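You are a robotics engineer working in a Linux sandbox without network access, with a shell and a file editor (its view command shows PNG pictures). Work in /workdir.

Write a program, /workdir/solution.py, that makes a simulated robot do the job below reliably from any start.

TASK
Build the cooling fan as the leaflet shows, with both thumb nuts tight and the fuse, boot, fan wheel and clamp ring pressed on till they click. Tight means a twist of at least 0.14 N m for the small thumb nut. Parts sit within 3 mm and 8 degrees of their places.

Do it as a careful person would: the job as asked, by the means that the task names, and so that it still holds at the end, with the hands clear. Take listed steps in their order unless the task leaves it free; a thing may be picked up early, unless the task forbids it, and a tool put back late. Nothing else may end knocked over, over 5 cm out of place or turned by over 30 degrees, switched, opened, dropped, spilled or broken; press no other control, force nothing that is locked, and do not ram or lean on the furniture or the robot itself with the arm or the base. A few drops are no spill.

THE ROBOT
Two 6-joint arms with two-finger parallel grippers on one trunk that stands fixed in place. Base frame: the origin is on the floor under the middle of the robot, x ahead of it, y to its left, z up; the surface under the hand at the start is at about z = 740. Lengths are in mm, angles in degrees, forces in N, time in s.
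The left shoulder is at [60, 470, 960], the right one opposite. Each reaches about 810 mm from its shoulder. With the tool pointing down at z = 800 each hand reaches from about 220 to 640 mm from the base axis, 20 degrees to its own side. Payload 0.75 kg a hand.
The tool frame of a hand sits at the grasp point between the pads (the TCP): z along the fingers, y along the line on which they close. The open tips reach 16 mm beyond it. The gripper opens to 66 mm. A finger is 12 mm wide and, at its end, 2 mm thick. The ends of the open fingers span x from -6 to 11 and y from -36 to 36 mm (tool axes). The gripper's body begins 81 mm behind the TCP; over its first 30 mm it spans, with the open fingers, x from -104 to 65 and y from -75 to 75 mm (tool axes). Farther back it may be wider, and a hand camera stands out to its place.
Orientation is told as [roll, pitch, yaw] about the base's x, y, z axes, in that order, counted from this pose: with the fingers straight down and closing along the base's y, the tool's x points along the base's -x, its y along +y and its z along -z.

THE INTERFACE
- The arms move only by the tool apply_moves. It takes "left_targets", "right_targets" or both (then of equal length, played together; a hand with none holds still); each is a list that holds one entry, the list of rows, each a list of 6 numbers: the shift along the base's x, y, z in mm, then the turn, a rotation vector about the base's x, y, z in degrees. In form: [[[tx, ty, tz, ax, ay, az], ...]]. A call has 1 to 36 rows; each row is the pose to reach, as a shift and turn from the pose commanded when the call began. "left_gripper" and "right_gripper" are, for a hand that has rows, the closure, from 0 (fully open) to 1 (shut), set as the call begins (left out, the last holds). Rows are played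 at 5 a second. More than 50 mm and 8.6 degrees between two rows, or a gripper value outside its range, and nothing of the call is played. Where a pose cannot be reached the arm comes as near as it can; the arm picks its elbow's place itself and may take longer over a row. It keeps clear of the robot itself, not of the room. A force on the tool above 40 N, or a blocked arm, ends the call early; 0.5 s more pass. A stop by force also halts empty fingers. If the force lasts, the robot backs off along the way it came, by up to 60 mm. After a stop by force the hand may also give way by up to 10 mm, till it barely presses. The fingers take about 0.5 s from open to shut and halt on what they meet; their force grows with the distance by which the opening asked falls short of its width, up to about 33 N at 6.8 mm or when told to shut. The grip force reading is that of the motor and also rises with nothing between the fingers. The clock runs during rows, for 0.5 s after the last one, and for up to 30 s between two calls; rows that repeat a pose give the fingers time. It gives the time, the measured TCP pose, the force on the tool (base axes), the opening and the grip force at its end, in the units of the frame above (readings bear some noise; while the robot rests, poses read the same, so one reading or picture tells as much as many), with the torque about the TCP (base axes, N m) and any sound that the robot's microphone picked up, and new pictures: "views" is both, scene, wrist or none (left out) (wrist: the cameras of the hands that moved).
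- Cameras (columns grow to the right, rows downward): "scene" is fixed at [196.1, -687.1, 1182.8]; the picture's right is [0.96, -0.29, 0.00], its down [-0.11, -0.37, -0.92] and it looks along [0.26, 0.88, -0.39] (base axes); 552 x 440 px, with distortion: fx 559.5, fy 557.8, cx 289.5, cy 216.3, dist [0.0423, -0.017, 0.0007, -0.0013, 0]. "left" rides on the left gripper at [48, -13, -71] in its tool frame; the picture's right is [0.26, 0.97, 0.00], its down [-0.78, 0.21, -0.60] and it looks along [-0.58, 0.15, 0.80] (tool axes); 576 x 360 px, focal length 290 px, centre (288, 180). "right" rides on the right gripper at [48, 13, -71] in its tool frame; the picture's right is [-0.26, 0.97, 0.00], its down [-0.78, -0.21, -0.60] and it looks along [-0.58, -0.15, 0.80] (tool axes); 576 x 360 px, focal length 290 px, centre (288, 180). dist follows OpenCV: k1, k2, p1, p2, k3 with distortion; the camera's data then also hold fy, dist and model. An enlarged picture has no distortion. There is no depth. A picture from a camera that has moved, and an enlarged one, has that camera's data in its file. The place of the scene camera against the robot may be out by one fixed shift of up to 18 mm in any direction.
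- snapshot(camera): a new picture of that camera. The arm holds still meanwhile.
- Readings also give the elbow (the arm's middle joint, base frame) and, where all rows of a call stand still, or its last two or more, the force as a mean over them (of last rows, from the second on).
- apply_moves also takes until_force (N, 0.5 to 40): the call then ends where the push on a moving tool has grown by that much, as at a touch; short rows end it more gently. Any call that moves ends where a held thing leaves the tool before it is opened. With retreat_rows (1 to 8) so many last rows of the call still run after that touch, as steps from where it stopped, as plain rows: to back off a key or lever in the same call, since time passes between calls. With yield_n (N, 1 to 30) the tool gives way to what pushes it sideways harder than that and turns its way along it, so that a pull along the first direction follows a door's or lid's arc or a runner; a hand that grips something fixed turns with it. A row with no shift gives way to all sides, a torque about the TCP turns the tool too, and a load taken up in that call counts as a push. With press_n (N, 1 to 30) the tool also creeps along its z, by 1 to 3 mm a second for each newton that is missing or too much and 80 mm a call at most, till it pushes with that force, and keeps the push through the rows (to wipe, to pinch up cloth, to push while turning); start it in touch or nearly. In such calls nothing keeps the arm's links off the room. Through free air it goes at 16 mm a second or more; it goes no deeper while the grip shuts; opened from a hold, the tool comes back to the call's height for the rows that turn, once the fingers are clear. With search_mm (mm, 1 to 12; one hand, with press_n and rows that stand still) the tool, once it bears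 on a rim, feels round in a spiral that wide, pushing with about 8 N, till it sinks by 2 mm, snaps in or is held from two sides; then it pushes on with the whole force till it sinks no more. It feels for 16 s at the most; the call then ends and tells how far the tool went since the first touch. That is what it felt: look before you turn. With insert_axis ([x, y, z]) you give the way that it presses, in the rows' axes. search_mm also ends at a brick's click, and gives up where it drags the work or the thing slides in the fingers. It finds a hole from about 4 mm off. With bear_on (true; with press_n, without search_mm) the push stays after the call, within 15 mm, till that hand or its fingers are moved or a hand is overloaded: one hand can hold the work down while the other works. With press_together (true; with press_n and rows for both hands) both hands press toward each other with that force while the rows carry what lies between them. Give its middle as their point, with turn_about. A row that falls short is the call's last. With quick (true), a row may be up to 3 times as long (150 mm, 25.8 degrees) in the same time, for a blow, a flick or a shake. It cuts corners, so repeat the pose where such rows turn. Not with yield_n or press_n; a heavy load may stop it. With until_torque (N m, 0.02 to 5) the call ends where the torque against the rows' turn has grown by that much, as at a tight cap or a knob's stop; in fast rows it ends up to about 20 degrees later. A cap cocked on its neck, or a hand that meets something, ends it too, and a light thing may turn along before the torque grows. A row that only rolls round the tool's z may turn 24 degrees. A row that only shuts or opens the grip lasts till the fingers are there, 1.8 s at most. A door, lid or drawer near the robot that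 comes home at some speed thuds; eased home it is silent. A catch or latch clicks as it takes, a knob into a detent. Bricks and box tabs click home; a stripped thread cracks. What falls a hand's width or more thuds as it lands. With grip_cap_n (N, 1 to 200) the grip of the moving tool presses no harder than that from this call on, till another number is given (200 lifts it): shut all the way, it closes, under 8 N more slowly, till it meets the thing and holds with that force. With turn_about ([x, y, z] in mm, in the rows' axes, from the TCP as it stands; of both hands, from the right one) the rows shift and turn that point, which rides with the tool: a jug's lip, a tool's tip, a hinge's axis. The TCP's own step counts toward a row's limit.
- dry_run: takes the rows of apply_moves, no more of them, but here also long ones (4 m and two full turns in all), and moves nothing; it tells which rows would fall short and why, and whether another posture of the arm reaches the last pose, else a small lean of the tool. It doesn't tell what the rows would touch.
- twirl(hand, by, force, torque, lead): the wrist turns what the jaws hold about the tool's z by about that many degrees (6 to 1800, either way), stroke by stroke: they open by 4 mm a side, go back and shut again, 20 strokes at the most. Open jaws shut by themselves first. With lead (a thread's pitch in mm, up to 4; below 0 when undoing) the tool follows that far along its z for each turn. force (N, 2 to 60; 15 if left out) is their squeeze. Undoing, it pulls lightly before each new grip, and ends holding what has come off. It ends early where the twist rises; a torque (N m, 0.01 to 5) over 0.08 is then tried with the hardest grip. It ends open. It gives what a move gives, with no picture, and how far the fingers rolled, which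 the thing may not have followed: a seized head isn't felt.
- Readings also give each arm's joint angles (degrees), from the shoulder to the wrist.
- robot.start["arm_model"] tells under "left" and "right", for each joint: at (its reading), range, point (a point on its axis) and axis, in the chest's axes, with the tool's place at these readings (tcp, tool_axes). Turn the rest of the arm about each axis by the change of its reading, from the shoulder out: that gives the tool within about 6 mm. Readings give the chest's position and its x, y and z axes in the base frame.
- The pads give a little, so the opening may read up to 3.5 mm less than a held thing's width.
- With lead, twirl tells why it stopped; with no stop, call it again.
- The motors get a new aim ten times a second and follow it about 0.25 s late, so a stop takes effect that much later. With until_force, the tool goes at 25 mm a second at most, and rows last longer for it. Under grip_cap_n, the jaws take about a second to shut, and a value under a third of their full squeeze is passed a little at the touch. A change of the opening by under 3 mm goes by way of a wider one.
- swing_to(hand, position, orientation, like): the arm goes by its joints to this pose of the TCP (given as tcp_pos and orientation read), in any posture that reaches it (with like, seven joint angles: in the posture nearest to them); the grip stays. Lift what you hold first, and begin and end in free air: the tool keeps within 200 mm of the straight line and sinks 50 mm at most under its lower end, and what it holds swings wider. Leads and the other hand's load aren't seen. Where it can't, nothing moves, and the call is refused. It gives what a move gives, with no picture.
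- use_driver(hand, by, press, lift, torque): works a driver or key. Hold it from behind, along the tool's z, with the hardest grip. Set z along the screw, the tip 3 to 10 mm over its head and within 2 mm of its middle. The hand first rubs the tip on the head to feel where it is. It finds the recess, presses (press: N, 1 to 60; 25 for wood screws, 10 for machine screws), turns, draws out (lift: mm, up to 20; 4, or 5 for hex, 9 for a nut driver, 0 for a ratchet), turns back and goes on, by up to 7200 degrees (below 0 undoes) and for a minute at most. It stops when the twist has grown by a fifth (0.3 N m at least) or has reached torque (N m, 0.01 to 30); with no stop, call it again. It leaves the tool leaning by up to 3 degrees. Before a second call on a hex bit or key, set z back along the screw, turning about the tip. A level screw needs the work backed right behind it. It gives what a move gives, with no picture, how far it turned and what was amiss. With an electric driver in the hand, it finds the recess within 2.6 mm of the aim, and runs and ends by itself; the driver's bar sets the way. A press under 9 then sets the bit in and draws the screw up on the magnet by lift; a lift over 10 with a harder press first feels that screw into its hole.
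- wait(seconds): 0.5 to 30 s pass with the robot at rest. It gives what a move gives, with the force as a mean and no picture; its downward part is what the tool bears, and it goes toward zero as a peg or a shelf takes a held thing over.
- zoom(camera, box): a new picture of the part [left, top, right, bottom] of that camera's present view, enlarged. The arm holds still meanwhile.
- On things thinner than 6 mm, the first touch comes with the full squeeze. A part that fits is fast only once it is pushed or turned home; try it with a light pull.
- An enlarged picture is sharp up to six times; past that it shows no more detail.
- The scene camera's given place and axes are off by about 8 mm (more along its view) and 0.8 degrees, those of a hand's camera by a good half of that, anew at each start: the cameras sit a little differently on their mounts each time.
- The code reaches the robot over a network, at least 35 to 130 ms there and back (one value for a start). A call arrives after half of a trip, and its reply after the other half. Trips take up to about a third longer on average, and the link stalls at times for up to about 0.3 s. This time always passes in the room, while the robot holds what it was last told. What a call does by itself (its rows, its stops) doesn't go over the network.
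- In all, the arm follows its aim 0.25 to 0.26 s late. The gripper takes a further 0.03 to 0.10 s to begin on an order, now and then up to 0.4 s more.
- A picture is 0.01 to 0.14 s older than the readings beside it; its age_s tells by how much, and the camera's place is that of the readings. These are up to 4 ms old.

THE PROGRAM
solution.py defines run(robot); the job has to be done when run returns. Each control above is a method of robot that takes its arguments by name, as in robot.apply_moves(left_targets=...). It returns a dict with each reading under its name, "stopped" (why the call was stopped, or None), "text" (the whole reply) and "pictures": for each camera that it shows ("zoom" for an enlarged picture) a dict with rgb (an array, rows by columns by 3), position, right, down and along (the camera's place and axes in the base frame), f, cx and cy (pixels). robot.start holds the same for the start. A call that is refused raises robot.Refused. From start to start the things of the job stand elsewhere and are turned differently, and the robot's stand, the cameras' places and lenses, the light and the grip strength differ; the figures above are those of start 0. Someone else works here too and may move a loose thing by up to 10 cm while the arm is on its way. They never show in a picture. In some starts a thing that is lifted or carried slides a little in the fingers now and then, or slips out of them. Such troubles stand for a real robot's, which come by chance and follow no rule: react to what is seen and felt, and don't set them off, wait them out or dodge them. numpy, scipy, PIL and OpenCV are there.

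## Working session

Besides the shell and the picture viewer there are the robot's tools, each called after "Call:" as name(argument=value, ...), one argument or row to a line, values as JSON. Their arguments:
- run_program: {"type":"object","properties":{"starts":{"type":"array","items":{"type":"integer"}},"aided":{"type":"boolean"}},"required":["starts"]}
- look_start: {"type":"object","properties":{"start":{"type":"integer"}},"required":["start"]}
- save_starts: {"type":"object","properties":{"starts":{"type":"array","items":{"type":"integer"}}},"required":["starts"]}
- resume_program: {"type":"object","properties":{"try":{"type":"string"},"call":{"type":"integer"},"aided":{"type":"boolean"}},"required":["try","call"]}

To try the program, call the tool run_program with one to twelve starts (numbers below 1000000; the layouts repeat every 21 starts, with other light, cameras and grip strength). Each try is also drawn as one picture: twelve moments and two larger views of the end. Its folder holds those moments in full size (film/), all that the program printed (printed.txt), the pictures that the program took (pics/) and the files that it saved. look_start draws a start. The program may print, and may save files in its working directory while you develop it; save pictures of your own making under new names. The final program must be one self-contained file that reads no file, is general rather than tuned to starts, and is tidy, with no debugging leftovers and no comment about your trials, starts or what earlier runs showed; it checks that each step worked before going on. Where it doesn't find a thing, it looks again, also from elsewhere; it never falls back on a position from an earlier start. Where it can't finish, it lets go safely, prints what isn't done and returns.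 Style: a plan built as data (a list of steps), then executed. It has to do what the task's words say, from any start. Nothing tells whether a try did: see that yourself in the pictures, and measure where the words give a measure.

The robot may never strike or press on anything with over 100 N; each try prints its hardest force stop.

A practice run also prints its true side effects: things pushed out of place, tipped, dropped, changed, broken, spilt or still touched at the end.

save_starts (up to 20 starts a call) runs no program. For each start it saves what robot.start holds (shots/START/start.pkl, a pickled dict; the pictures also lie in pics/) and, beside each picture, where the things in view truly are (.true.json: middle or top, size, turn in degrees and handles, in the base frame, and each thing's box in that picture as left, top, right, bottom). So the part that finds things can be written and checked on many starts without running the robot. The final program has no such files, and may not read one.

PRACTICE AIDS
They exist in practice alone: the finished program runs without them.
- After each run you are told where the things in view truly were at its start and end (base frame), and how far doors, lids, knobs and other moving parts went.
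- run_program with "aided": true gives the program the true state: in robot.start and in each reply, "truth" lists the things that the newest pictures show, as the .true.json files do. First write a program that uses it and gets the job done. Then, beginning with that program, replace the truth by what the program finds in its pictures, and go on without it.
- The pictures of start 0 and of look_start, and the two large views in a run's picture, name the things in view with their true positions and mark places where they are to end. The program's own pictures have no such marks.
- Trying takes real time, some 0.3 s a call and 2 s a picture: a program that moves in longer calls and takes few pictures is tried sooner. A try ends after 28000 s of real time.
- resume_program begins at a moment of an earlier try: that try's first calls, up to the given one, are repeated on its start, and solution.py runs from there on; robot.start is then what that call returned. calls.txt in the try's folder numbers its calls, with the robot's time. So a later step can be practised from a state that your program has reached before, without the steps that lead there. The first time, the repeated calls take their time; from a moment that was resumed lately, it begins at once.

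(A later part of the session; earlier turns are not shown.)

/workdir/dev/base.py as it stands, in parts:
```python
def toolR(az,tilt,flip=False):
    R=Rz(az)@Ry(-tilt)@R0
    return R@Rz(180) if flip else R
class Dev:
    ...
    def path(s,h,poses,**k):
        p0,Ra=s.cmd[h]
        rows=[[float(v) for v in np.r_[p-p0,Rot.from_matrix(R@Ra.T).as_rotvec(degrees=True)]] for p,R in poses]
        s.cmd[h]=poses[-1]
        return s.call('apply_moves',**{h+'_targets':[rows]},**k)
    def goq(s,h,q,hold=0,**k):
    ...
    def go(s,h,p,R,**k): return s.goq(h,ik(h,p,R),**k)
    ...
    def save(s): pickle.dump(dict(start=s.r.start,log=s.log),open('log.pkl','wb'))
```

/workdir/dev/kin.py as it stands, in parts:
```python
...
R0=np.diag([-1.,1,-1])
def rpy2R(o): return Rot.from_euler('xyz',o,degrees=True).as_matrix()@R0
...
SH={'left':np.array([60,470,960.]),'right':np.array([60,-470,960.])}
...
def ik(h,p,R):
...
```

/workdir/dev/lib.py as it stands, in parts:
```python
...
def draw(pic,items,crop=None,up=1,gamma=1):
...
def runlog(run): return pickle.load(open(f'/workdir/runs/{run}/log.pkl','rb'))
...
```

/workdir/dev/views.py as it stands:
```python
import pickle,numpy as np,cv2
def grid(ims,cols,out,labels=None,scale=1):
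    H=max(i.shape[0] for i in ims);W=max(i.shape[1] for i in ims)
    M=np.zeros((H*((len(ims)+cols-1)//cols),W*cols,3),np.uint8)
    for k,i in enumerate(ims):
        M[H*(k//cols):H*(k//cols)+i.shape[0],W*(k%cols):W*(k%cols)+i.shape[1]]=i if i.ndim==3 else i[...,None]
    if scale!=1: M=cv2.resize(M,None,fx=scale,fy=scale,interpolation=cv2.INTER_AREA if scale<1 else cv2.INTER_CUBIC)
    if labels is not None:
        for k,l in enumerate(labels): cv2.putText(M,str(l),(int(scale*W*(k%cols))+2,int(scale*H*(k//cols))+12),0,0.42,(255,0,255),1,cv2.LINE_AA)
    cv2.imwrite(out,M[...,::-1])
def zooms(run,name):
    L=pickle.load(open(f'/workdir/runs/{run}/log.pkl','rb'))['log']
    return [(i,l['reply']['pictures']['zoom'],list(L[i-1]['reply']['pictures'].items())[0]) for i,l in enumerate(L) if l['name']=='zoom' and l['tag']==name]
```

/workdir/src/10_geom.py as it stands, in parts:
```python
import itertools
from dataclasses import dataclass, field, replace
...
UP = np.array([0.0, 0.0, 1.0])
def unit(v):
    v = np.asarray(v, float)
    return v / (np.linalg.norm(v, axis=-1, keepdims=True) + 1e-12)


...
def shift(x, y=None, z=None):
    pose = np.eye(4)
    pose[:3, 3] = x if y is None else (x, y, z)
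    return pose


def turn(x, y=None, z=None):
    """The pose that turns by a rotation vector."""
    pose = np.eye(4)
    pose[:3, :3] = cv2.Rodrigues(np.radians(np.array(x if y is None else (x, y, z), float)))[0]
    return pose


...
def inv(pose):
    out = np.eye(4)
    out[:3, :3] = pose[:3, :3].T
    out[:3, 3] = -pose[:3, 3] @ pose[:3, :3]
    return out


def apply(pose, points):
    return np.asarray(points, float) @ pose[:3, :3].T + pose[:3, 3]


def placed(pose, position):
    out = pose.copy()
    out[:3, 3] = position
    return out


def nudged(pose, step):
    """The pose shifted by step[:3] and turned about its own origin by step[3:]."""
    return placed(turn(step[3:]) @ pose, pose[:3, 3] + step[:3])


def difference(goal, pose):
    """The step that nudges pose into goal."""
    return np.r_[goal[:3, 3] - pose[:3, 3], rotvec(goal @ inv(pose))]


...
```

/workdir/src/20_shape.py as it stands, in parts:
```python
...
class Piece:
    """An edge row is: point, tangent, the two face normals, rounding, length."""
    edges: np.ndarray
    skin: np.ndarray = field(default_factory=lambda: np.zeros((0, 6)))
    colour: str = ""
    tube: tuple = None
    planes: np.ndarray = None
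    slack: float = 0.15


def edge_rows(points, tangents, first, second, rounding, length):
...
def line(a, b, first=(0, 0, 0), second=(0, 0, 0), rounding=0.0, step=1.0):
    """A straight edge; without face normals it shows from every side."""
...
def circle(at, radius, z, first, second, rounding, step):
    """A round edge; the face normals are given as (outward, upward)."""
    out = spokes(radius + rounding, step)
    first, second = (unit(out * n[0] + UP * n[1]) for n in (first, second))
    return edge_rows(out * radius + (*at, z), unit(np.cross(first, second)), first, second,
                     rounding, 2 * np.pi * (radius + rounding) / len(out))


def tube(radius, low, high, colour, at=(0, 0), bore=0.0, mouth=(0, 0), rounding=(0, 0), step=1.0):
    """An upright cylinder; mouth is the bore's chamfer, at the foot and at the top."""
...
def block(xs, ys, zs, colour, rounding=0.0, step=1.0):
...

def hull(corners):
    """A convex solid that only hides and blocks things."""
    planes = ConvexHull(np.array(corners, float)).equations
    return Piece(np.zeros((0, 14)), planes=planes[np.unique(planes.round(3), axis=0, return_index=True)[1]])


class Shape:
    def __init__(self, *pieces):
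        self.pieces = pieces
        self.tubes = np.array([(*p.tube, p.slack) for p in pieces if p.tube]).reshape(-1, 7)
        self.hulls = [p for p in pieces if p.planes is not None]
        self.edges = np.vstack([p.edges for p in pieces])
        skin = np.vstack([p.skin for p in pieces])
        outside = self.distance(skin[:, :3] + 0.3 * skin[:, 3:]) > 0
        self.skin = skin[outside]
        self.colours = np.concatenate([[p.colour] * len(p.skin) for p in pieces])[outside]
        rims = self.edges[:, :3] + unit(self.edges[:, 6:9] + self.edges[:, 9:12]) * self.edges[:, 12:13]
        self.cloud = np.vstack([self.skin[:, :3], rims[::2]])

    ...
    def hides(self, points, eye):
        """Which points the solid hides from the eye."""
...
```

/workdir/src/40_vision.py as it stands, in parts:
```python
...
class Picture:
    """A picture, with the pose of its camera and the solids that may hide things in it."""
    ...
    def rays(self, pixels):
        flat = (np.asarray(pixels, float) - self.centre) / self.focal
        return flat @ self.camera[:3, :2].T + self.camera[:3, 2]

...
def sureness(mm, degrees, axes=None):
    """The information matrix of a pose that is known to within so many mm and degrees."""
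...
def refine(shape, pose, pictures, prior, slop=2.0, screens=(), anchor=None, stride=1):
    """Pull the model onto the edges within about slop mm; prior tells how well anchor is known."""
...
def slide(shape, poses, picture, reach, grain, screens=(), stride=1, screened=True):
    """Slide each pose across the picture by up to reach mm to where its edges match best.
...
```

```bash
cd /workdir && cat > src/30_parts.py <<'EOF'
# ---------------------------------------------------------------------------
# The kit. Its frame has the origin under the middle of the fan's base, on the board
# ---------------------------------------------------------------------------

SIDES = (1, -1)
TABLE = -12.0
AXIS_X, STUD_Y, STUD_TOP = -12.0, 32.0, 85.0
BOARD_X, BOARD_Y = (-147.0, 133.0), (-280.0, 280.0)


def marking(at, radius, z):
    """A ring that is drawn on a level face."""
    return Piece(circle(at, radius, z, (-0.01, 1), (0, 1), 0, 1.0))


BASE = Shape(
    block((-65, 65), (-75, 75), (0, 12), "slate", 0.5, step=3),
    block((-42, 50), (-55, 55), (10, 16), "cream", step=2),
    block((20, 34), (-12, 12), (15, 30), "cream", step=2),
    *[tube(2.2, 16, 68, "steel", (AXIS_X, side * STUD_Y)) for side in SIDES],
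    *[tube(2.5, 68, STUD_TOP, "steel", (AXIS_X, side * STUD_Y), rounding=(0, 1)) for side in SIDES],
    *[tube(3.5, 10, 13.5, "steel", (56 * a, 66 * b), step=2) for a in SIDES for b in SIDES])

BOARD = Shape(
    block(BOARD_X, BOARD_Y, (TABLE, 0), "green", step=6))


def bracket(colour, legs, bar, boss, cone):
    return Shape(
        *[tube(7.5, 0, legs, colour, (0, side * STUD_Y), bore=2.8, rounding=(0.5, 0.5)) for side in SIDES],
        *[block((-6, 6), (6 * side, 28 * side), bar, colour, 0.8) for side in SIDES],
        tube(9.4, *boss, colour, bore=2.7, mouth=(0, cone), rounding=(0.5, 0.5)))


def stator():
    pieces = [block((-20, 20), (-40, 40), (0, 16), "iron", step=1.5), marking((0, 0), 15.7, 16),
              block((24, 51), (-17, 17), (-6.5, 22.5), "copper", 3, step=1.5),
              block((29, 47), (-18, 18), (22, 24), "cream", step=1.5)]
    for side in SIDES:
        pieces += [block((19, 46), (18 * side, 29 * side), (0, 16), "iron", step=1.5),
                   block((21, 54), (17.3 * side, 19 * side), (-8, 24), "cream", step=1.5),
                   block((37.6, 38.4), (8.6 * side, 13.4 * side), (24, 31), "brass"),
                   marking((0, side * STUD_Y), 3, 16)]
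    return Shape(*pieces)


def blade_points(blade, outward, across):
    """Points on a blade of the fan wheel; outward and across run from 0 to 1."""
    outward, across = (grid.ravel() for grid in np.meshgrid(outward, across))
    angle = np.radians(72 * blade + (4.8 * outward - 34.8) * (1 - across) + (13.9 + 16.1 * outward) * across)
    radius = 9 + 43 * outward
    return np.c_[radius * np.cos(angle), radius * np.sin(angle), 3.1 + 12 * across]


def wheel():
    pieces = [tube(9, 0, 30, "cream", rounding=(0, 0.4)), tube(5.7, 29, 41, "cream", rounding=(0, 0.8))]
    steps = np.linspace(0, 1, 17)
    for blade in range(5):
        rims = blade_points(blade, steps, 0), blade_points(blade, steps, 1), blade_points(blade, 1, steps)
        face = blade_points(blade, steps[1::2], steps[1::2])
        pieces.append(Piece(np.vstack([line(a, b, step=9) for rim in rims for a, b in zip(rim, rim[1:])]),
                            np.c_[face, face * 0 + UP], "cream"))
        pieces += [hull(blade_points(blade, span, (0, 0.5, 1)), slack=0.25) for span in ((0, 0.4), (0.4, 1))]
    return Shape(*pieces)


def sleeve(radius, height, colour, bore, mouth):
    return Shape(tube(radius, 0, height, colour, bore=bore, mouth=(mouth, mouth), rounding=(0.6, 0.6), step=0.6))


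def cap(colour):
    return Shape(block((-5.5, 5.5), (-5.5, 5.5), (0, 17), colour, 1, step=0.6))


SHAPES = {
    "rubber grommet": sleeve(8, 10, "black", 2.8, 0),
    "silver bearing bracket": bracket("steel", 12, (0, 8), (0, 10.5), 3.1),
    "motor stator": stator(),
    "motor rotor": Shape(tube(15, 10.4, 26.8, "iron", rounding=(0.8, 0.8)), marking((0, 0), 8.9, 26.8),
                         tube(2.4, 0, 82, "steel", rounding=(0.6, 0.6))),
    "nylon collar": sleeve(6.4, 8, "white", 2.8, 0),
    "gold bearing bracket": bracket("gold", 18, (10, 18), (10, 21), 0),
    "small thumb nut": Shape(tube(11, 8.8, 18.7, "brass", bore=2.9, rounding=(0.8, 0.8), step=0.8),
                             tube(6.5, 0, 10, "brass", bore=2.9, mouth=(1.2, 0), rounding=(0.5, 0), step=0.8)),
    "red thermal fuse": cap("red"),
    "blue terminal boot": cap("blue"),
    "fan wheel": wheel(),
    "clamp ring": sleeve(9.8, 9, "black", 5.9, 1.0),
}


EOF
python - <<'EOF'
p='/workdir/src/20_shape.py'; s=open(p).read()
s=s.replace('''def hull(corners):
    """A convex solid that only hides and blocks things."""
    planes = ConvexHull(np.array(corners, float)).equations
    return Piece(np.zeros((0, 14)), planes=planes[np.unique(planes.round(3), axis=0, return_index=True)[1]])
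''','''def hull(corners, slack=0.15):
    """A convex solid that only hides and blocks things."""
    planes = ConvexHull(np.array(corners, float)).equations
    distinct = np.unique(planes.round(3), axis=0, return_index=True)[1]
    return Piece(np.zeros((0, 14)), planes=planes[distinct], slack=slack)
''')
open(p,'w').write(s)
EOF
cat dev/kin.py dev/base.py - > solution.py <<'EOF'
def run(robot):
    D=Dev(robot)
    for h in SH: D.cmd[h]=(D.cmd[h][0],R0)
    F=np.array([t for t in robot.start['truth'] if t['name']=='fan bracket'][0]['centre']); F[2]=770
    home={'left':[330,450,1000],'right':[330,-450,1000]}
    for h in SH: D.go(h,home[h],R0)
    rng=np.random.default_rng(0)
    for h in SH:
        for g in (.25,.5,.7,0): D.path(h,[D.cmd[h]]*4,tag='fingers',views='wrist',**{h+'_gripper':g})
        sy=-1 if h=='left' else 1
        C=Rot.from_euler('ZXZ',[-104.8 if h=='left' else -75.2,36.63,180],degrees=True).as_matrix()
        Q=[]
        while len(Q)<26:
            near=len(Q)%2
            p=np.r_[F[:2]+rng.uniform(-1,1,2)*([120,120] if near else [300,420]),rng.uniform(900,930 if near else 1020)]
            if p[0]>F[0]+50 or p[0]<280 or p[1]*sy>200: continue
            R=toolR(rng.uniform(-130,130),rng.uniform(0,52)); q=ik(h,p,R)
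            if q is None or q[1]>66 or not 24<q[2]<160 or not 10<q[4]<118 or abs(q[3])>150 or abs(q[5])>160: continue
            l=(R@C).T@(F-p-R@[48,13*sy,-71])
            if l[2]<0 or abs(l[0]/l[2])>.5 or not -.5<l[1]/l[2]<-.05: continue
            Q.append(q)
        for q in Q: D.goq(h,q,hold=1,tag='view',views='wrist')
        D.go(h,home[h],R0)
    D.save()
EOF
```

```text
(no output)
```

Call:
run_program(
  starts=[0,5,8,2],
  aided=true,
)

```text
start 0: the program ran to its end; ended at 160 s after 64 calls; force stops 0; side effects: none; picture: runs/010_start0/film.png
truly, at the start (base frame, mm): rubber grommet middle [341.0, 375.0, 745.0], turned -12.0 degrees; rubber grommet middle [273.0, 372.0, 745.0], turned -56.0 degrees; silver bearing bracket middle [404.0, 267.0, 758.0], turned -134.0 degrees; motor stator middle [570.0, 418.0, 765.0], turned -119.0 degrees; motor rotor middle [619.0, 202.0, 793.0], turned 175.0 degrees; nylon collar middle [487.0, 434.0, 744.0], turned 128.0 degrees; gold bearing bracket middle [406.0, 97.0, 762.0], turned 75.0 degrees; small thumb nut middle [326.0, -149.0, 749.0], turned -47.0 degrees; small thumb nut middle [587.0, -55.0, 761.0], turned -121.0 degrees; red thermal fuse middle [404.0, -228.0, 748.0], turned -15.0 degrees; blue terminal boot middle [613.0, 32.0, 760.0], turned 100.0 degrees; fan wheel middle [511.0, -193.0, 761.0], turned -176.0 degrees; clamp ring middle [300.0, -5.0, 744.0], turned 11.0 degrees; fan bracket middle [512.0, 110.0, 794.0], turned -90.0 degrees; fan job board middle [505.0, 110.0, 752.0], turned -90.0 degrees; fan leaflet middle [753.0, 138.0, 873.0], turned -90.0 degrees
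truly, at the end (base frame, mm): rubber grommet middle [341.0, 375.0, 745.0], turned -12.0 degrees; rubber grommet middle [273.0, 372.0, 745.0], turned -56.0 degrees; silver bearing bracket middle [404.0, 267.0, 758.0], turned -134.0 degrees; motor stator middle [570.0, 418.0, 765.0], turned -119.0 degrees; motor rotor middle [619.0, 202.0, 793.0], turned 175.0 degrees; nylon collar middle [487.0, 434.0, 744.0], turned 128.0 degrees; gold bearing bracket middle [406.0, 97.0, 762.0], turned 75.0 degrees; small thumb nut middle [326.0, -149.0, 749.0], turned -47.0 degrees; small thumb nut middle [587.0, -55.0, 761.0], turned -121.0 degrees; red thermal fuse middle [404.0, -228.0, 748.0], turned -15.0 degrees; blue terminal boot middle [613.0, 32.0, 760.0], turned 100.0 degrees; fan wheel middle [511.0, -193.0, 761.0], turned -176.0 degrees; clamp ring middle [300.0, -5.0, 744.0], turned 11.0 degrees

start 5: the program ran to its end; ended at 154 s after 64 calls; force stops 0; side effects: none; picture: runs/010_start5/film.png
truly, at the start (base frame, mm): rubber grommet middle [454.0, -57.0, 757.0], turned -126.0 degrees; rubber grommet middle [417.0, 360.0, 745.0], turned -168.0 degrees; silver bearing bracket middle [353.0, 49.0, 746.0], turned -111.0 degrees; motor stator middle [622.0, 220.0, 772.0], turned -90.0 degrees; motor rotor middle [642.0, 364.0, 755.0], turned -177.0 degrees; nylon collar middle [579.0, 321.0, 744.0], turned 98.0 degrees; gold bearing bracket middle [547.0, 134.0, 762.0], turned 42.0 degrees; small thumb nut middle [654.0, -106.0, 761.0], turned -156.0 degrees; small thumb nut middle [421.0, 137.0, 761.0], turned 82.0 degrees; red thermal fuse middle [540.0, -112.0, 760.0], turned 104.0 degrees; blue terminal boot middle [438.0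, -292.0, 748.0], turned 107.0 degrees; fan wheel middle [620.0, -190.0, 772.0], turned -90.0 degrees; clamp ring middle [575.0, -280.0, 744.0], turned -180.0 degrees; fan bracket middle [562.0, 10.0, 794.0], turned -90.0 degrees; fan job board middle [555.0, 10.0, 752.0], turned -90.0 degrees
truly, at the end (base frame, mm): rubber grommet middle [454.0, -57.0, 757.0], turned -126.0 degrees; rubber grommet middle [417.0, 360.0, 745.0], turned -168.0 degrees; silver bearing bracket middle [353.0, 49.0, 746.0], turned -111.0 degrees; motor stator middle [622.0, 220.0, 772.0], turned -90.0 degrees; motor rotor middle [642.0, 364.0, 755.0], turned -177.0 degrees; nylon collar middle [579.0, 321.0, 744.0], turned 98.0 degrees; gold bearing bracket middle [547.0, 134.0, 762.0], turned 42.0 degrees; small thumb nut middle [654.0, -106.0, 761.0], turned -156.0 degrees; small thumb nut middle [421.0, 137.0, 761.0], turned 82.0 degrees; red thermal fuse middle [540.0, -112.0, 760.0], turned 104.0 degrees; blue terminal boot middle [438.0, -292.0, 748.0], turned 107.0 degrees; fan wheel middle [620.0, -190.0, 772.0], turned -90.0 degrees; clamp ring middle [575.0, -280.0, 744.0], turned -180.0 degrees

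start 8: the program ran to its end; ended at 164 s after 64 calls; force stops 0; side effects: none; picture: runs/010_start8/film.png
truly, at the start (base frame, mm): rubber grommet middle [407.0, -23.0, 757.0], turned -171.0 degrees; rubber grommet middle [619.0, 18.0, 757.0], turned -3.0 degrees; silver bearing bracket middle [371.0, 253.0, 758.0], turned -92.0 degrees; motor stator middle [489.0, 211.0, 770.0], turned -122.0 degrees; motor rotor middle [327.0, 123.0, 781.0], turned 159.0 degrees; nylon collar middle [308.0, 72.0, 744.0], turned 127.0 degrees; gold bearing bracket middle [324.0, 6.0, 750.0], turned -163.0 degrees; small thumb nut middle [396.0, 14.0, 761.0], turned -88.0 degrees; small thumb nut middle [337.0, -208.0, 749.0], turned 99.0 degrees; red thermal fuse middle [351.0, -124.0, 748.0], turned -12.0 degrees; blue terminal boot middle [430.0, -310.0, 748.0], turned -54.0 degrees; fan wheel middle [609.0, -244.0, 772.0], turned -84.0 degrees; clamp ring middle [398.0, -235.0, 756.0], turned -24.0 degrees; fan bracket middle [512.0, 10.0, 794.0], turned -90.0 degrees; fan job board middle [505.0, 10.0, 752.0], turned -90.0 degrees
truly, at the end (base frame, mm): rubber grommet middle [407.0, -23.0, 757.0], turned -171.0 degrees; rubber grommet middle [619.0, 18.0, 757.0], turned -3.0 degrees; silver bearing bracket middle [371.0, 253.0, 758.0], turned -92.0 degrees; motor stator middle [489.0, 211.0, 770.0], turned -122.0 degrees; motor rotor middle [327.0, 123.0, 781.0], turned 159.0 degrees; nylon collar middle [308.0, 72.0, 744.0], turned 127.0 degrees; gold bearing bracket middle [324.0, 6.0, 750.0], turned -163.0 degrees; small thumb nut middle [396.0, 14.0, 761.0], turned -88.0 degrees; small thumb nut middle [337.0, -208.0, 749.0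], turned 99.0 degrees; red thermal fuse middle [351.0, -124.0, 748.0], turned -12.0 degrees; blue terminal boot middle [430.0, -310.0, 748.0], turned -54.0 degrees; fan wheel middle [609.0, -244.0, 772.0], turned -84.0 degrees; clamp ring middle [398.0, -235.0, 756.0], turned -24.0 degrees

start 2: the program ran to its end; ended at 159 s after 64 calls; force stops 0; side effects: none; picture: runs/010_start2/film.png
truly, at the start (base frame, mm): rubber grommet middle [600.0, 209.0, 757.0], turned 4.0 degrees; rubber grommet middle [517.0, 204.0, 757.0], turned 82.0 degrees; silver bearing bracket middle [491.0, 2.0, 758.0], turned 12.0 degrees; motor stator middle [434.0, 81.0, 762.0], turned 85.0 degrees; motor rotor middle [654.0, 262.0, 781.0], turned -177.0 degrees; nylon collar middle [577.0, -184.0, 756.0], turned 27.0 degrees; gold bearing bracket middle [501.0, -71.0, 762.0], turned -105.0 degrees; small thumb nut middle [501.0, -365.0, 749.0], turned -30.0 degrees; small thumb nut middle [414.0, -55.0, 749.0], turned 85.0 degrees; red thermal fuse middle [612.0, -151.0, 760.0], turned 4.0 degrees; blue terminal boot middle [618.0, -345.0, 748.0], turned 157.0 degrees; fan wheel middle [502.0, -285.0, 772.0], turned -1.0 degrees; clamp ring middle [453.0, -172.0, 749.0], turned 86.0 degrees; fan bracket middle [612.0, -40.0, 794.0], turned -90.0 degrees; fan job board middle [605.0, -40.0, 752.0], turned -90.0 degrees
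truly, at the end (base frame, mm): rubber grommet middle [517.0, 204.0, 757.0], turned 82.0 degrees; silver bearing bracket middle [491.0, 2.0, 758.0], turned 12.0 degrees; motor stator middle [434.0, 81.0, 762.0], turned 85.0 degrees; motor rotor middle [654.0, 262.0, 781.0], turned -177.0 degrees; nylon collar middle [577.0, -184.0, 756.0], turned 27.0 degrees; gold bearing bracket middle [501.0, -71.0, 762.0], turned -105.0 degrees; small thumb nut middle [501.0, -365.0, 749.0], turned -30.0 degrees; small thumb nut middle [414.0, -55.0, 749.0], turned 85.0 degrees; red thermal fuse middle [612.0, -151.0, 760.0], turned 4.0 degrees; blue terminal boot middle [618.0, -345.0, 748.0], turned 157.0 degrees; fan wheel middle [502.0, -285.0, 772.0], turned -1.0 degrees; clamp ring middle [453.0, -172.0, 749.0], turned 86.0 degrees
```

```bash
cd /workdir && cat > src/35_hand.py <<'EOF'
# ---------------------------------------------------------------------------
# The robot's hand, in the tool frame, and the arm's kinematics
# ---------------------------------------------------------------------------

FULL_WIDTH = 66.0
FINGERTIP = np.array([3.5, 0.0, 15.8])
INNER_SLOPE = 0.08
TOOL_DOWN = turn(0, 180, 0)


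def finger_section(width, side, back):
    """The four corners of a finger, so many mm behind its tip."""
    xs = -1.5 - 0.33 * back, 8.5 + 0.2 * back
    ys = width / 2 + INNER_SLOPE * back, width / 2 + min(1.2 + 0.4 * back, 19 + INNER_SLOPE * back)
    return np.array([(xs[i], side * ys[j], FINGERTIP[2] - back) for i, j in ((0, 0), (1, 0), (1, 1), (0, 1))])


def finger(width, side):
    tip, middle, root = (finger_section(width, side, back) for back in (0, 42, 55))
    faces = [unit(np.cross(middle[i] - tip[i], middle[(i + 1) % 4] - tip[i])) * side for i in range(4)]
    window = np.array([2.5, side * (width / 2 + INNER_SLOPE * 18.15), FINGERTIP[2] - 18.15])
    edges = [line(tip[i], middle[i], faces[i - 1], faces[i]) for i in range(4)]
    edges += [line(tip[i], tip[i + 1], faces[i], UP) for i in (0, 2)]
    edges += [line(window, window + 24 * np.array([slope, side * INNER_SLOPE, -1]), faces[0], faces[0] + (0.01, 0, 0))
              for slope in (-0.33, 0.21)]
    return replace(hull([*tip, *root], slack=0.2), edges=np.vstack(edges))


def knuckle(width, side):
    profile = (-20, -39), (20, -39), (29, -46), (32.5, -52), (31, -61), (24, -81), (-18, -81), (-26, -58)
    return hull([(x, y, z) for x, z in profile for y in finger_section(width, side, FINGERTIP[2] - z)[1:3, 1]])


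def box_hull(xs, ys, zs):
    return hull(list(itertools.product(xs, ys, zs)))


@functools.lru_cache(maxsize=256)
def hand_shape(width, camera_y):
    return Shape(
        *[make(width, side) for make in (finger, knuckle) for side in SIDES],
        box_hull((-16, 22), (-76, 76), (-112, -78)),
        box_hull((20, 66), (camera_y - 11, camera_y + 11), (-94, -65)),
        box_hull((-105, -25), (-24, 24), (-150, -98)),
        box_hull((-34, 34), (-36, 36), (-230, -90)))


UPPER_ARM, ELBOW_OFFSET, FOREARM, HAND_LENGTH = 305.85, 11.227, 300.0, 199.65


def forward(joints):
    """The tool's pose as seen from the shoulder."""
    waist, shoulder, elbow, roll, pitch, twist = joints
    return (turn(0, 0, waist) @ turn(0, shoulder + ELBOW_OFFSET, 0) @ shift(0, 0, UPPER_ARM)
            @ turn(0, elbow - ELBOW_OFFSET, 0) @ shift(0, 0, FOREARM)
            @ turn(0, 0, roll) @ turn(0, pitch, 0) @ turn(0, 0, twist) @ shift(0, 0, HAND_LENGTH))


def inverse(poses):
    """The joint angles for tool poses seen from the shoulder; the elbow comes out straight where they are too far."""
    x, y, z = np.moveaxis(poses[..., :3, 3] - HAND_LENGTH * poses[..., :3, 2], -1, 0)
    bend = np.arccos(np.clip((x * x + y * y + z * z - UPPER_ARM ** 2 - FOREARM ** 2) / (2 * UPPER_ARM * FOREARM), -1, 1))
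    waist = np.arctan2(y, x)
    lean = np.arctan2(np.hypot(x, y), z) - np.arctan2(FOREARM * np.sin(bend), UPPER_ARM + FOREARM * np.cos(bend))
    forearm = Rotation.from_euler("ZY", np.stack([waist, lean + bend], -1)).as_matrix()
    wrist = np.swapaxes(forearm, -1, -2) @ poses[..., :3, :3]
    angles = [waist, lean, bend, np.arctan2(wrist[..., 1, 2], wrist[..., 0, 2]),
              np.arccos(np.clip(wrist[..., 2, 2], -1, 1)), np.arctan2(wrist[..., 2, 1], -wrist[..., 2, 0])]
    return np.degrees(np.stack(angles, -1)) + (0, -ELBOW_OFFSET, ELBOW_OFFSET, 0, 0, 0)


def joint_rates(joints, point):
    """How a pose that rides with the tool shifts and turns, per degree of each joint."""
    here = forward(joints) @ point
    return np.array([difference(forward(joints + step) @ point, here) for step in 0.01 * np.eye(6)]).T / 0.01


EOF
python - <<'EOF'
p='/workdir/src/10_geom.py'; s=open(p).read(); s=s.replace("import itertools","import functools\nimport itertools"); open(p,'w').write(s)
p='/workdir/src/20_shape.py'; s=open(p).read()
s=s.replace("    slack: float = 0.15\n","    slack: float = 0.15\n    corners: np.ndarray = field(default_factory=lambda: np.zeros((0, 3)))\n")
s=s.replace("planes=planes[distinct], slack=slack)","planes=planes[distinct], slack=slack, corners=np.array(corners, float))")
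s=s.replace("self.cloud = np.vstack([self.skin[:, :3], rims[::2]])","self.cloud = np.vstack([self.skin[:, :3], rims[::2], *[p.corners for p in pieces]])")
open(p,'w').write(s)
EOF
cd dev; cat > cal1.py <<'EOF'
from lib import *
from kin import rpy2R
MOUNT={h:placed(turn(0,0,a)@turn(36.63,0,0)@turn(0,0,180),(48,y,-71)) for h,a,y in(('left',-104.8,-13),('right',-75.2,13))}
SHP={'left':shift(60,470,960),'right':shift(60,-470,960)}
def readpose(r,h):
    T=np.eye(4); T[:3,:3]=rpy2R(r[h+'_orientation']); T[:3,3]=r[h+'_tcp_pos']; return T
def maskdraw(pic,im,S,T):
    u,v=np.meshgrid(np.arange(0,576,2),np.arange(0,360,2)); P=pic.eye+pic.rays(np.c_[u.ravel(),v.ravel()])*300
    m=S.hides(apply(inv(T),P),apply(inv(T),pic.eye)).reshape(u.shape).astype(np.uint8)
    cs,_=cv2.findContours(cv2.resize(m,(576,360)),cv2.RETR_LIST,cv2.CHAIN_APPROX_NONE); cv2.drawContours(im,cs,-1,(0,255,0),1); return im
if __name__=='__main__':
  out={};ims=[]
  for s in (0,5,8,2):
    R=runlog(f'010_start{s}'); F=[t for t in R['start']['truth'] if t['name']=='fan bracket'][0]['centre']; F=shift(F[0],F[1],752)
    for h in MOUNT:
        L=[l for l in R['log'] if h in l['reply'].get('pictures',{})]; hp=[]
        for l in L[:4]:
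            S=hand_shape(l['reply'][h+'_gripper_width'],999); pic=Picture(l['reply']['pictures'][h],MOUNT[h])
            r=slide(S,[shift(pic.camera[:3,2]*d) for d in range(-18,19,3)],pic,10,.8)
            f=max([refine(S,p,[pic],sureness(4,.3),anchor=np.eye(4),slop=1.5) for m,p in r[:2]],key=lambda f:f.score)
            if s in(0,5): print(s,h,l['reply'][h+'_gripper_width'],difference(f.pose,np.eye(4)),round(f.score,2))
            hp.append(difference(f.pose,np.eye(4)))
            if s==0: ims.append(maskdraw(pic,draw(pic,[(S,f.pose)],gamma=.55),S,f.pose))
        M=inv(nudged(np.eye(4),np.mean([hp[0],hp[1],hp[3]],0)))@MOUNT[h]; D=[]
        for l in L[4:]:
            T=readpose(l['reply'],h); pic=Picture(l['reply']['pictures'][h],T@M,[(hand_shape(65.9,999),T)])
            r=slide(BASE,[shift(pic.camera[:3,2]*d)@F@turn(0,0,a) for d in(-15,0,15) for a in (-5,0,5)],pic,50,2.5)
            fs=[refine(BASE,p,[pic],sureness(20,5),slop=5) for m,p in r[:2]]; f=max(fs,key=lambda f:f.score)
            f=refine(Shape(*BASE.pieces,*BOARD.pieces),f.pose,[pic],sureness(20,5),slop=2)
            c=l['cmd'][h]; C=np.eye(4); C[:3,:3]=c[1]; C[:3,3]=c[0]
            D.append(dict(read=inv(SHP[h])@T,true=inv(SHP[h])@F@inv(f.pose)@T,score=f.score,cmd=inv(SHP[h])@C,pic=l['reply']['pictures'][h],cam=inv(f.pose)@T@M,info=f.information,F=inv(SHP[h])@F,seen=inv(SHP[h])@f.pose))
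            if s==0 and len(D)<3: ims.append(draw(pic,[(BASE,f.pose),(BOARD,f.pose)]))
        out[s,h]=D; print(s,h,np.array([d['score'] for d in D]))
  pickle.dump(out,open('/workdir/dev/cal.pkl','wb')); grid(ims,3,'/tmp/a.png')
EOF
time python cal1.py
```

```text
0 left 49.9 [ 4.95  0.88 -1.61 -0.8  -0.52  0.04] 0.88
0 left 33.0 [ 5.14  0.81 -2.09 -0.99 -0.63 -0.04] 0.86
0 left 20.0 [ 5.71  0.6  -3.55 -1.03 -0.75 -0.08] 0.83
0 left 65.6 [ 4.81  0.94 -1.26 -0.69 -0.4   0.07] 0.84
0 left [0.63 0.67 0.6  0.66 0.55 0.67 0.51 0.69 0.61 0.72 0.7  0.67 0.62 0.66 0.67 0.71 0.63 0.69 0.68 0.7  0.71 0.67 0.6  0.68 0.64 0.7 ]
0 right 49.9 [ 2.14  2.78 -6.49 -0.05 -0.59  0.5 ] 0.9
0 right 33.0 [ 2.36  2.82 -7.    0.14 -0.77  0.56] 0.86
0 right 20.0 [ 2.92  2.96 -8.23  0.26 -0.93  0.61] 0.85
0 right 65.8 [ 1.95  2.73 -6.09 -0.11 -0.36  0.51] 0.87
0 right [0.6  0.75 0.73 0.75 0.65 0.73 0.71 0.64 0.69 0.73 0.65 0.74 0.7  0.73 0.71 0.73 0.4  0.66 0.63 0.75 0.73 0.71 0.7  0.75 0.62 0.76]
5 left 50.0 [-0.26  2.83 -5.42 -0.58 -0.97  0.57] 0.89
5 left 33.0 [-0.02  2.74 -5.92 -0.77 -1.1   0.38] 0.87
5 left 20.0 [ 0.38  2.72 -6.59 -0.55 -1.21  0.88] 0.87
5 left 65.8 [-0.36  2.84 -5.2  -0.49 -0.82  0.6 ] 0.88
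5 left [0.66 0.66 0.64 0.68 0.62 0.73 0.63 0.68 0.67 0.68 0.62 0.69 0.72 0.66 0.61 0.7  0.72 0.7  0.74 0.69 0.73 0.68 0.58 0.68 0.7  0.7 ]
5 right 50.0 [-0.52  2.04 -2.82  0.07 -0.6   0.44] 0.9
5 right 33.0 [-0.25  2.1  -3.39  0.23 -0.75  0.51] 0.9
5 right 20.0 [ 0.31  2.25 -4.6   0.32 -0.9   0.63] 0.88
5 right 65.6 [-0.62  2.   -2.62 -0.04 -0.43  0.4 ] 0.89
5 right [0.72 0.71 0.73 0.74 0.64 0.71 0.71 0.76 0.72 0.76 0.73 0.77 0.75 0.74 0.67 0.66 0.74 0.75 0.71 0.74 0.69 0.73 0.69 0.69 0.73 0.72]
8 left [0.65 0.67 0.65 0.7  0.65 0.68 0.6  0.71 0.64 0.68 0.66 0.67 0.64 0.67 0.67 0.71 0.68 0.62 0.65 0.7  0.68 0.66 0.67 0.64 0.71 0.75]
8 right [0.61 0.7  0.65 0.62 0.68 0.69 0.66 0.68 0.66 0.65 0.63 0.65 0.61 0.67 0.71 0.69 0.7  0.72 0.7  0.7  0.67 0.65 0.62 0.64 0.64 0.7 ]
2 left [0.58 0.58 0.59 0.57 0.65 0.6  0.64 0.62 0.54 0.63 0.61 0.69 0.52 0.55 0.6  0.64 0.57 0.58 0.59 0.61 0.57 0.66 0.69 0.59 0.6  0.63]
2 right [0.72 0.72 0.74 0.72 0.59 0.73 0.66 0.69 0.68 0.73 0.67 0.74 0.7  0.75 0.65 0.71 0.66 0.73 0.74 0.75 0.66 0.72 0.63 0.67 0.65 0.7 ]
real	0m33.607s
user	0m34.156s
sys	0m0.786s
```

View /tmp/a.png

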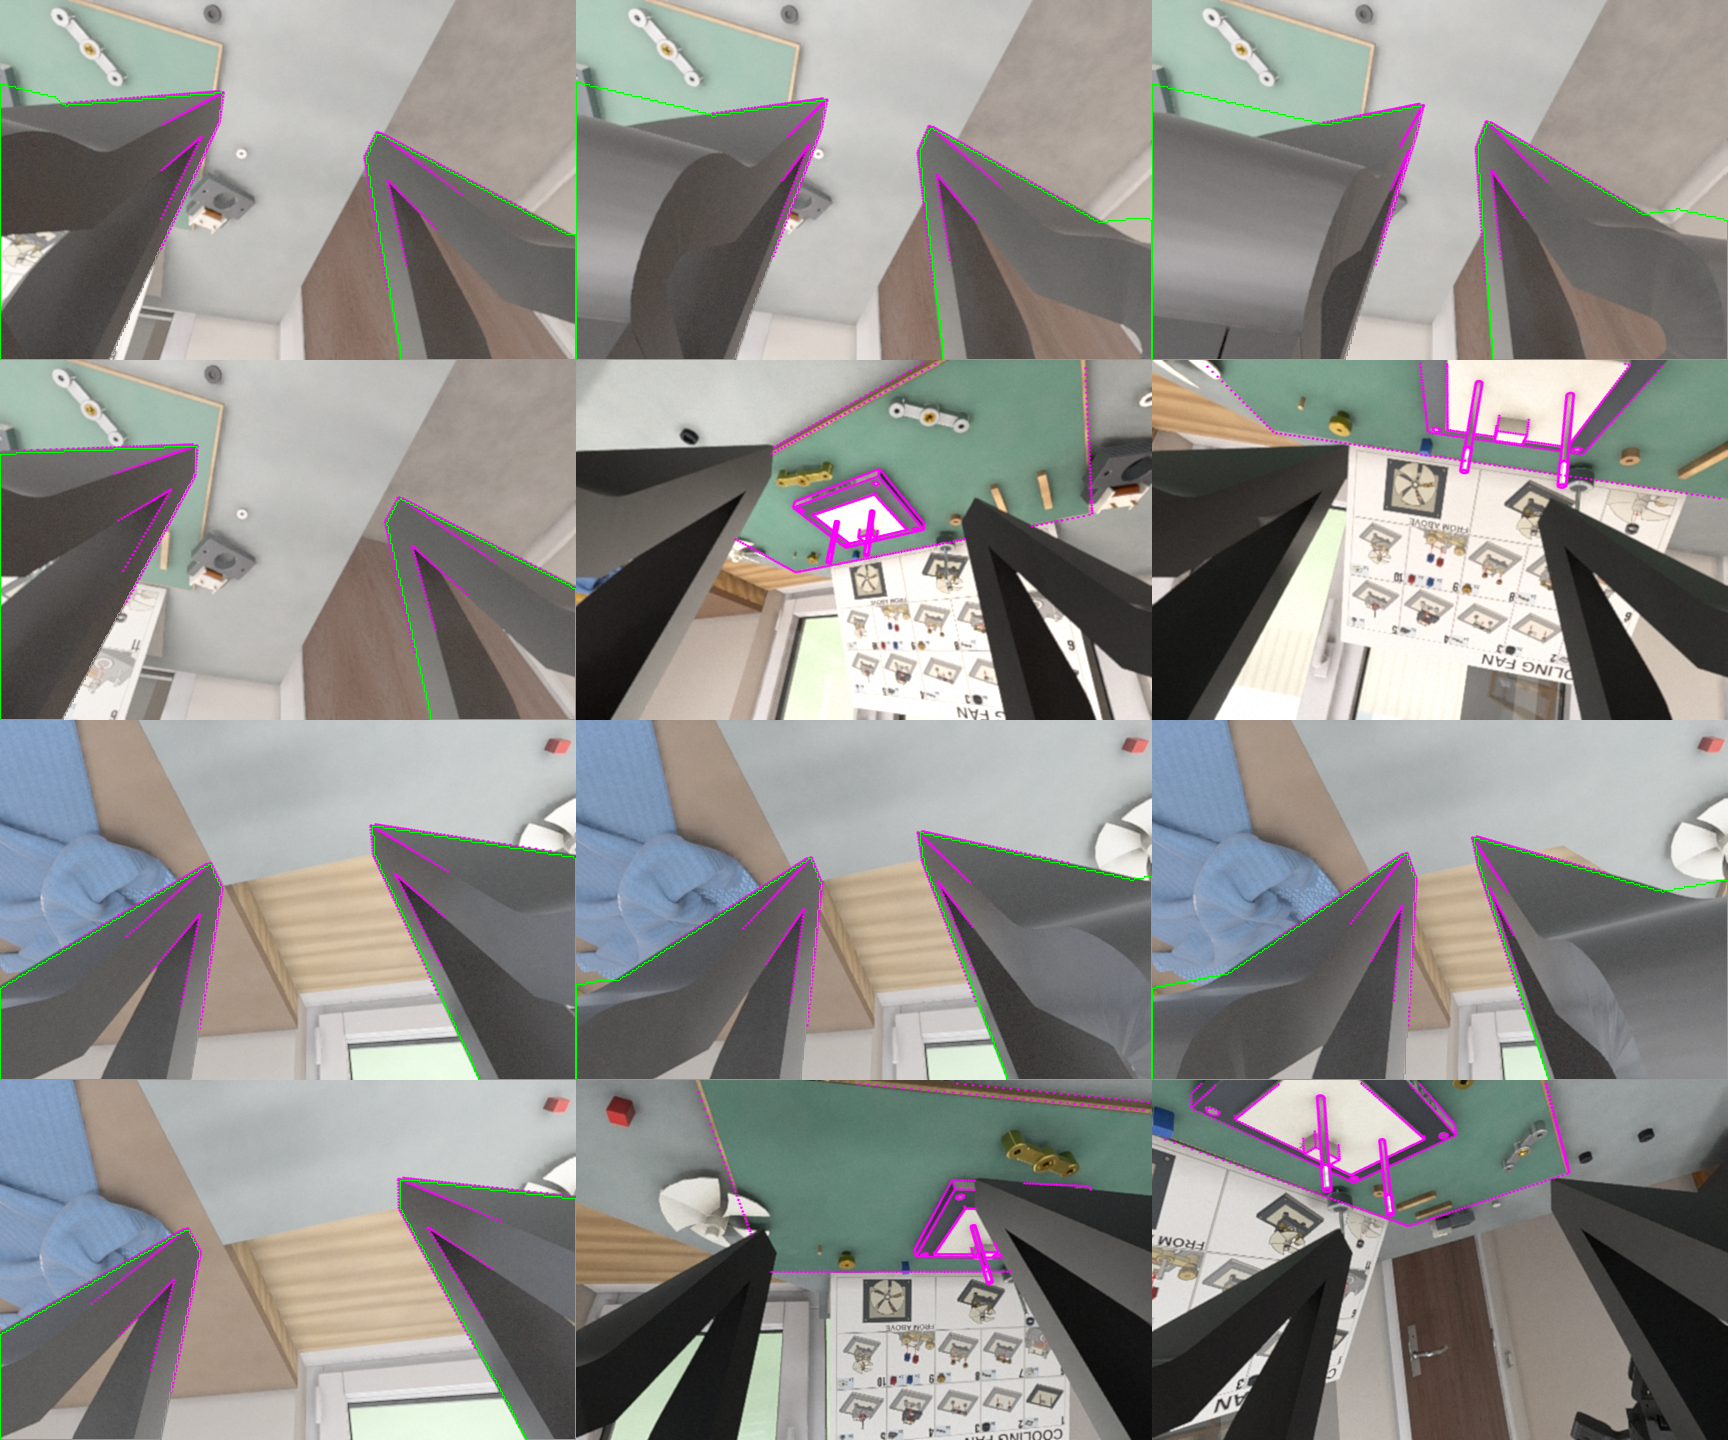

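```bash
cd /workdir/dev && python - <<'EOF'
from cal1 import *
out=pickle.load(open('cal.pkl','rb'))
def torques(q):
    # gravity moments of point masses (normalised)
    w,s,e,r,p,t=q
    def pts(q):
        A=turn(0,0,q[0])@turn(0,q[1]+11.2,0)@shift(0,0,305); B=A@turn(0,q[2]-11.2,0)@shift(0,0,300); C=forward(q)@shift(0,0,-120)
        return 1.0*A[2,3]+.5*B[2,3]+.75*C[2,3]
    return -np.array([(pts(q+d)-pts(q))/np.radians(.01) for d in .01*np.eye(6)])*9.81e-3
for k,D in out.items():
    Qr=np.array([inverse(d['read']) for d in D]); Qt=np.array([inverse(d['true']) for d in D]); Qc=np.array([inverse(d['cmd']) for d in D])
    E=np.array([difference(d['true'],d['read']) for d in D]); J=np.array([joint_rates(q,np.eye(4)) for q in Qr]); tq=np.array([torques(q) for q in Qr])
    sg=np.sign(np.diff(Qr,axis=0,prepend=Qr[:1]))
    print(k,'raw',E.mean(0),E.std(0))
    W=np.array([1,1,1,3,3,3])
    Ts=np.array([np.kron(np.eye(2),d['read'][:3,:3]) for d in D]); B=np.tile(np.eye(6)[:,:3],(len(D),1,1))
    for name,A,pr in (('off',J,[2]*6),('off+tool',np.concatenate([J,Ts],2),[2]*6+[1]*6),('+flex',np.concatenate([J,Ts,(J*tq[:,None])[...,1:5]],2),[2]*6+[1]*6+[1]*4),
       ('+play',np.concatenate([J,Ts,(J*tq[:,None])[...,1:5],(J*np.tanh(tq/.02)[:,None])[...,3:5]],2),[2]*6+[1]*6+[1]*6),
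       ('+sign',np.concatenate([J,Ts,(J*tq[:,None])[...,1:5],(J*np.tanh(tq/.02)[:,None])[...,3:5],J*sg[:,None],B],2),[2]*6+[1]*6+[1]*12+[3]*3)):
        w=np.ones(len(D))
        for it in range(4):
            AA=(A*W[:,None]*w[:,None,None]).reshape(-1,A.shape[2]); x=np.linalg.solve(AA.T@AA+np.diag(1/np.array(pr)**2.),AA.T@(E*W*w[:,None]).ravel()); r=E-A@x; w=1/np.sqrt(1+((r*W)**2).sum(1)/25)
        print('   ',name,np.median(np.abs(r),0)*1.48,x if name in('off','+sign') else '')
EOF
```

```text
(0, 'left') raw [ 0.14  0.68 -2.19  0.37  0.02  1.77] [3.02 2.18 3.09 0.77 1.1  0.47]
    off [1.47 2.44 2.9  1.16 0.66 0.45] [-0.16  0.1   0.24  0.85 -0.14 -2.25]
    off+tool [1.91 1.7  2.96 0.42 0.78 0.38] 
    +flex [1.74 1.94 2.73 0.39 0.79 0.37] 
    +play [1.79 1.91 2.76 0.43 0.75 0.35] 
    +sign [1.57 1.46 2.03 0.35 0.65 0.33] [-0.46 -0.45  1.24  0.71  0.36 -2.    0.78 -1.88 -1.35 -0.79 -0.9  -0.5   0.01 -0.16  0.25 -0.05  0.15  0.15  0.04  0.07  0.   -0.01 -0.    0.07  6.4   0.11 -1.95]
(0, 'right') raw [-3.6   3.65 -4.25 -1.28 -2.69 -1.64] [3.49 8.15 4.86 1.66 2.13 1.11]
    off [1.42 2.04 2.77 0.99 0.86 0.38] [ 1.85  0.17  0.59 -4.58 -1.95  4.44]
    off+tool [1.55 1.48 2.   0.31 0.57 0.25] 
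    +flex [1.49 1.38 2.87 0.46 0.59 0.28] 
    +play [1.17 1.31 2.88 0.53 0.57 0.25] 
    +sign [1.23 1.2  2.7  0.45 0.59 0.25] [ 1.39  0.65  2.72 -4.26 -0.95  3.14  0.46  1.41 -1.91  0.61 -1.16  0.78  0.09 -0.99  0.35  0.58  0.01 -0.25  0.    0.03 -0.06 -0.05 -0.07 -0.05 -3.77 -0.05  2.5 ]
(5, 'left') raw [-0.29  1.38 -4.39  1.79  0.27  1.26] [3.09 3.68 4.68 1.35 1.61 1.3 ]
    off [1.83 1.73 2.61 1.11 0.53 0.17] [-0.46  0.86 -0.99  2.42  1.89 -2.71]
    off+tool [1.54 1.77 3.06 0.69 0.49 0.23] 
    +flex [1.83 1.93 3.35 0.58 0.59 0.22] 
    +play [1.87 1.94 3.34 0.59 0.58 0.2 ] 
    +sign [1.78 1.21 2.95 0.47 0.57 0.24] [-0.88  0.58 -0.09  2.2   2.38 -2.37  1.09 -1.09 -0.79 -0.89 -0.75 -0.59 -0.07 -0.03 -0.18 -0.15  0.01  0.03  0.01 -0.06 -0.07 -0.05 -0.   -0.04  8.02 -0.08 -3.5 ]
(5, 'right') raw [-1.81  1.59 -0.55  0.34 -0.79 -1.85] [1.66 3.23 2.06 0.71 1.04 0.31]
    off [1.87 2.05 1.92 1.26 0.72 0.24] [ 0.56 -0.39  0.79 -0.92 -1.22  2.57]
    off+tool [0.95 1.49 1.86 0.38 0.42 0.22] 
    +flex [0.77 1.4  2.06 0.39 0.41 0.24] 
    +play [0.8  1.45 2.03 0.4  0.42 0.24] 
    +sign [0.99 1.38 2.07 0.44 0.43 0.17] [ 0.68  0.56 -3.44 -0.66  0.01  2.11  0.98  1.9  -1.42  0.76 -1.04  0.53 -0.01  0.76  0.57 -0.33  0.06 -0.12 -0.01 -0.    0.05 -0.04  0.01 -0.12  0.89 -3.25 -0.78]
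(8, 'left') raw [ 3.47  3.91  0.9  -1.14  1.67  1.  ] [3.49 2.33 2.36 1.23 0.89 0.53]
    off [2.71 2.44 3.09 1.03 0.81 0.37] [ 1.13  0.13 -0.29 -2.09  0.88  0.56]
    off+tool [3.21 1.95 3.44 0.65 0.97 0.36] 
    +flex [2.73 2.08 2.85 0.57 0.76 0.37] 
    +play [2.4  2.06 2.73 0.54 0.89 0.42] 
    +sign [1.18 1.82 2.44 0.53 0.66 0.45] [-0.06  0.43  1.7  -2.16  1.06 -0.32  0.49 -2.23 -1.01 -0.72 -0.61 -0.08 -0.02 -0.5   0.51 -0.23 -0.08  0.08  0.02 -0.11 -0.07 -0.16  0.03  0.06 10.73  7.16  1.3 ]
(8, 'right') raw [-1.43  3.42 -0.83 -0.29 -2.05 -0.37] [2.38 4.14 2.41 0.98 1.11 0.51]
    off [2.6  2.5  2.19 1.02 0.92 0.41] [ 0.98 -0.37  0.82 -1.85 -1.88  1.65]
    off+tool [2.04 1.49 2.22 0.62 0.58 0.33] 
    +flex [1.85 1.2  2.16 0.59 0.54 0.29] 
    +play [1.78 1.27 2.1  0.59 0.52 0.26] 
    +sign [1.89 1.15 1.89 0.57 0.37 0.24] [ 1.12  0.61 -3.   -1.62 -1.37  1.39  0.36  2.28 -1.67  0.82 -0.84  0.35 -0.02  0.82  0.67  0.09 -0.05 -0.22 -0.02  0.01 -0.04 -0.12 -0.07  0.04  0.59 -3.63  1.48]
(2, 'left') raw [-7.32 -6.51  1.43 -2.89 -2.91  3.1 ] [4.55 5.93 4.64 1.71 1.69 1.3 ]
    off [5.01 5.12 3.77 1.77 2.28 0.85] [-1.34 -1.72  2.99  1.17 -5.03 -4.43]
    off+tool [1.87 1.96 2.47 0.69 0.69 0.26] 
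    +flex [2.55 1.86 2.16 0.38 0.84 0.27] 
    +play [2.6  2.05 2.24 0.44 0.73 0.26] 
    +sign [2.28 1.11 2.27 0.35 0.73 0.3 ] [ -0.68   0.33  -1.92   1.17  -3.42  -3.31   2.18  -0.53   0.65  -0.57  -1.91  -0.83  -0.07   0.54   1.06  -0.11   0.16  -0.     0.03  -0.02  -0.1   -0.08   0.01   0.1  -10.97   0.46  -1.35]
(2, 'right') raw [-1.1  -2.89  0.34  2.19 -0.35 -0.8 ] [3.05 2.39 3.54 1.08 1.17 0.63]
    off [2.39 1.79 2.16 1.1  1.05 0.56] [-0.9  -0.95  1.82  2.47 -1.36 -1.05]
    off+tool [1.99 1.28 1.8  0.38 0.67 0.38] 
    +flex [1.99 1.36 1.28 0.39 0.68 0.35] 
    +play [2.02 1.33 1.29 0.42 0.66 0.34] 
    +sign [1.95 0.93 1.27 0.36 0.66 0.28] [-0.92 -0.67 -0.91  2.45 -0.13 -0.77  1.1   1.55 -1.16  0.68 -1.41 -0.19 -0.02  0.55  1.27 -0.29  0.02  0.08  0.1   0.04  0.05  0.04  0.02  0.15  2.11  0.79 -2.81]
```

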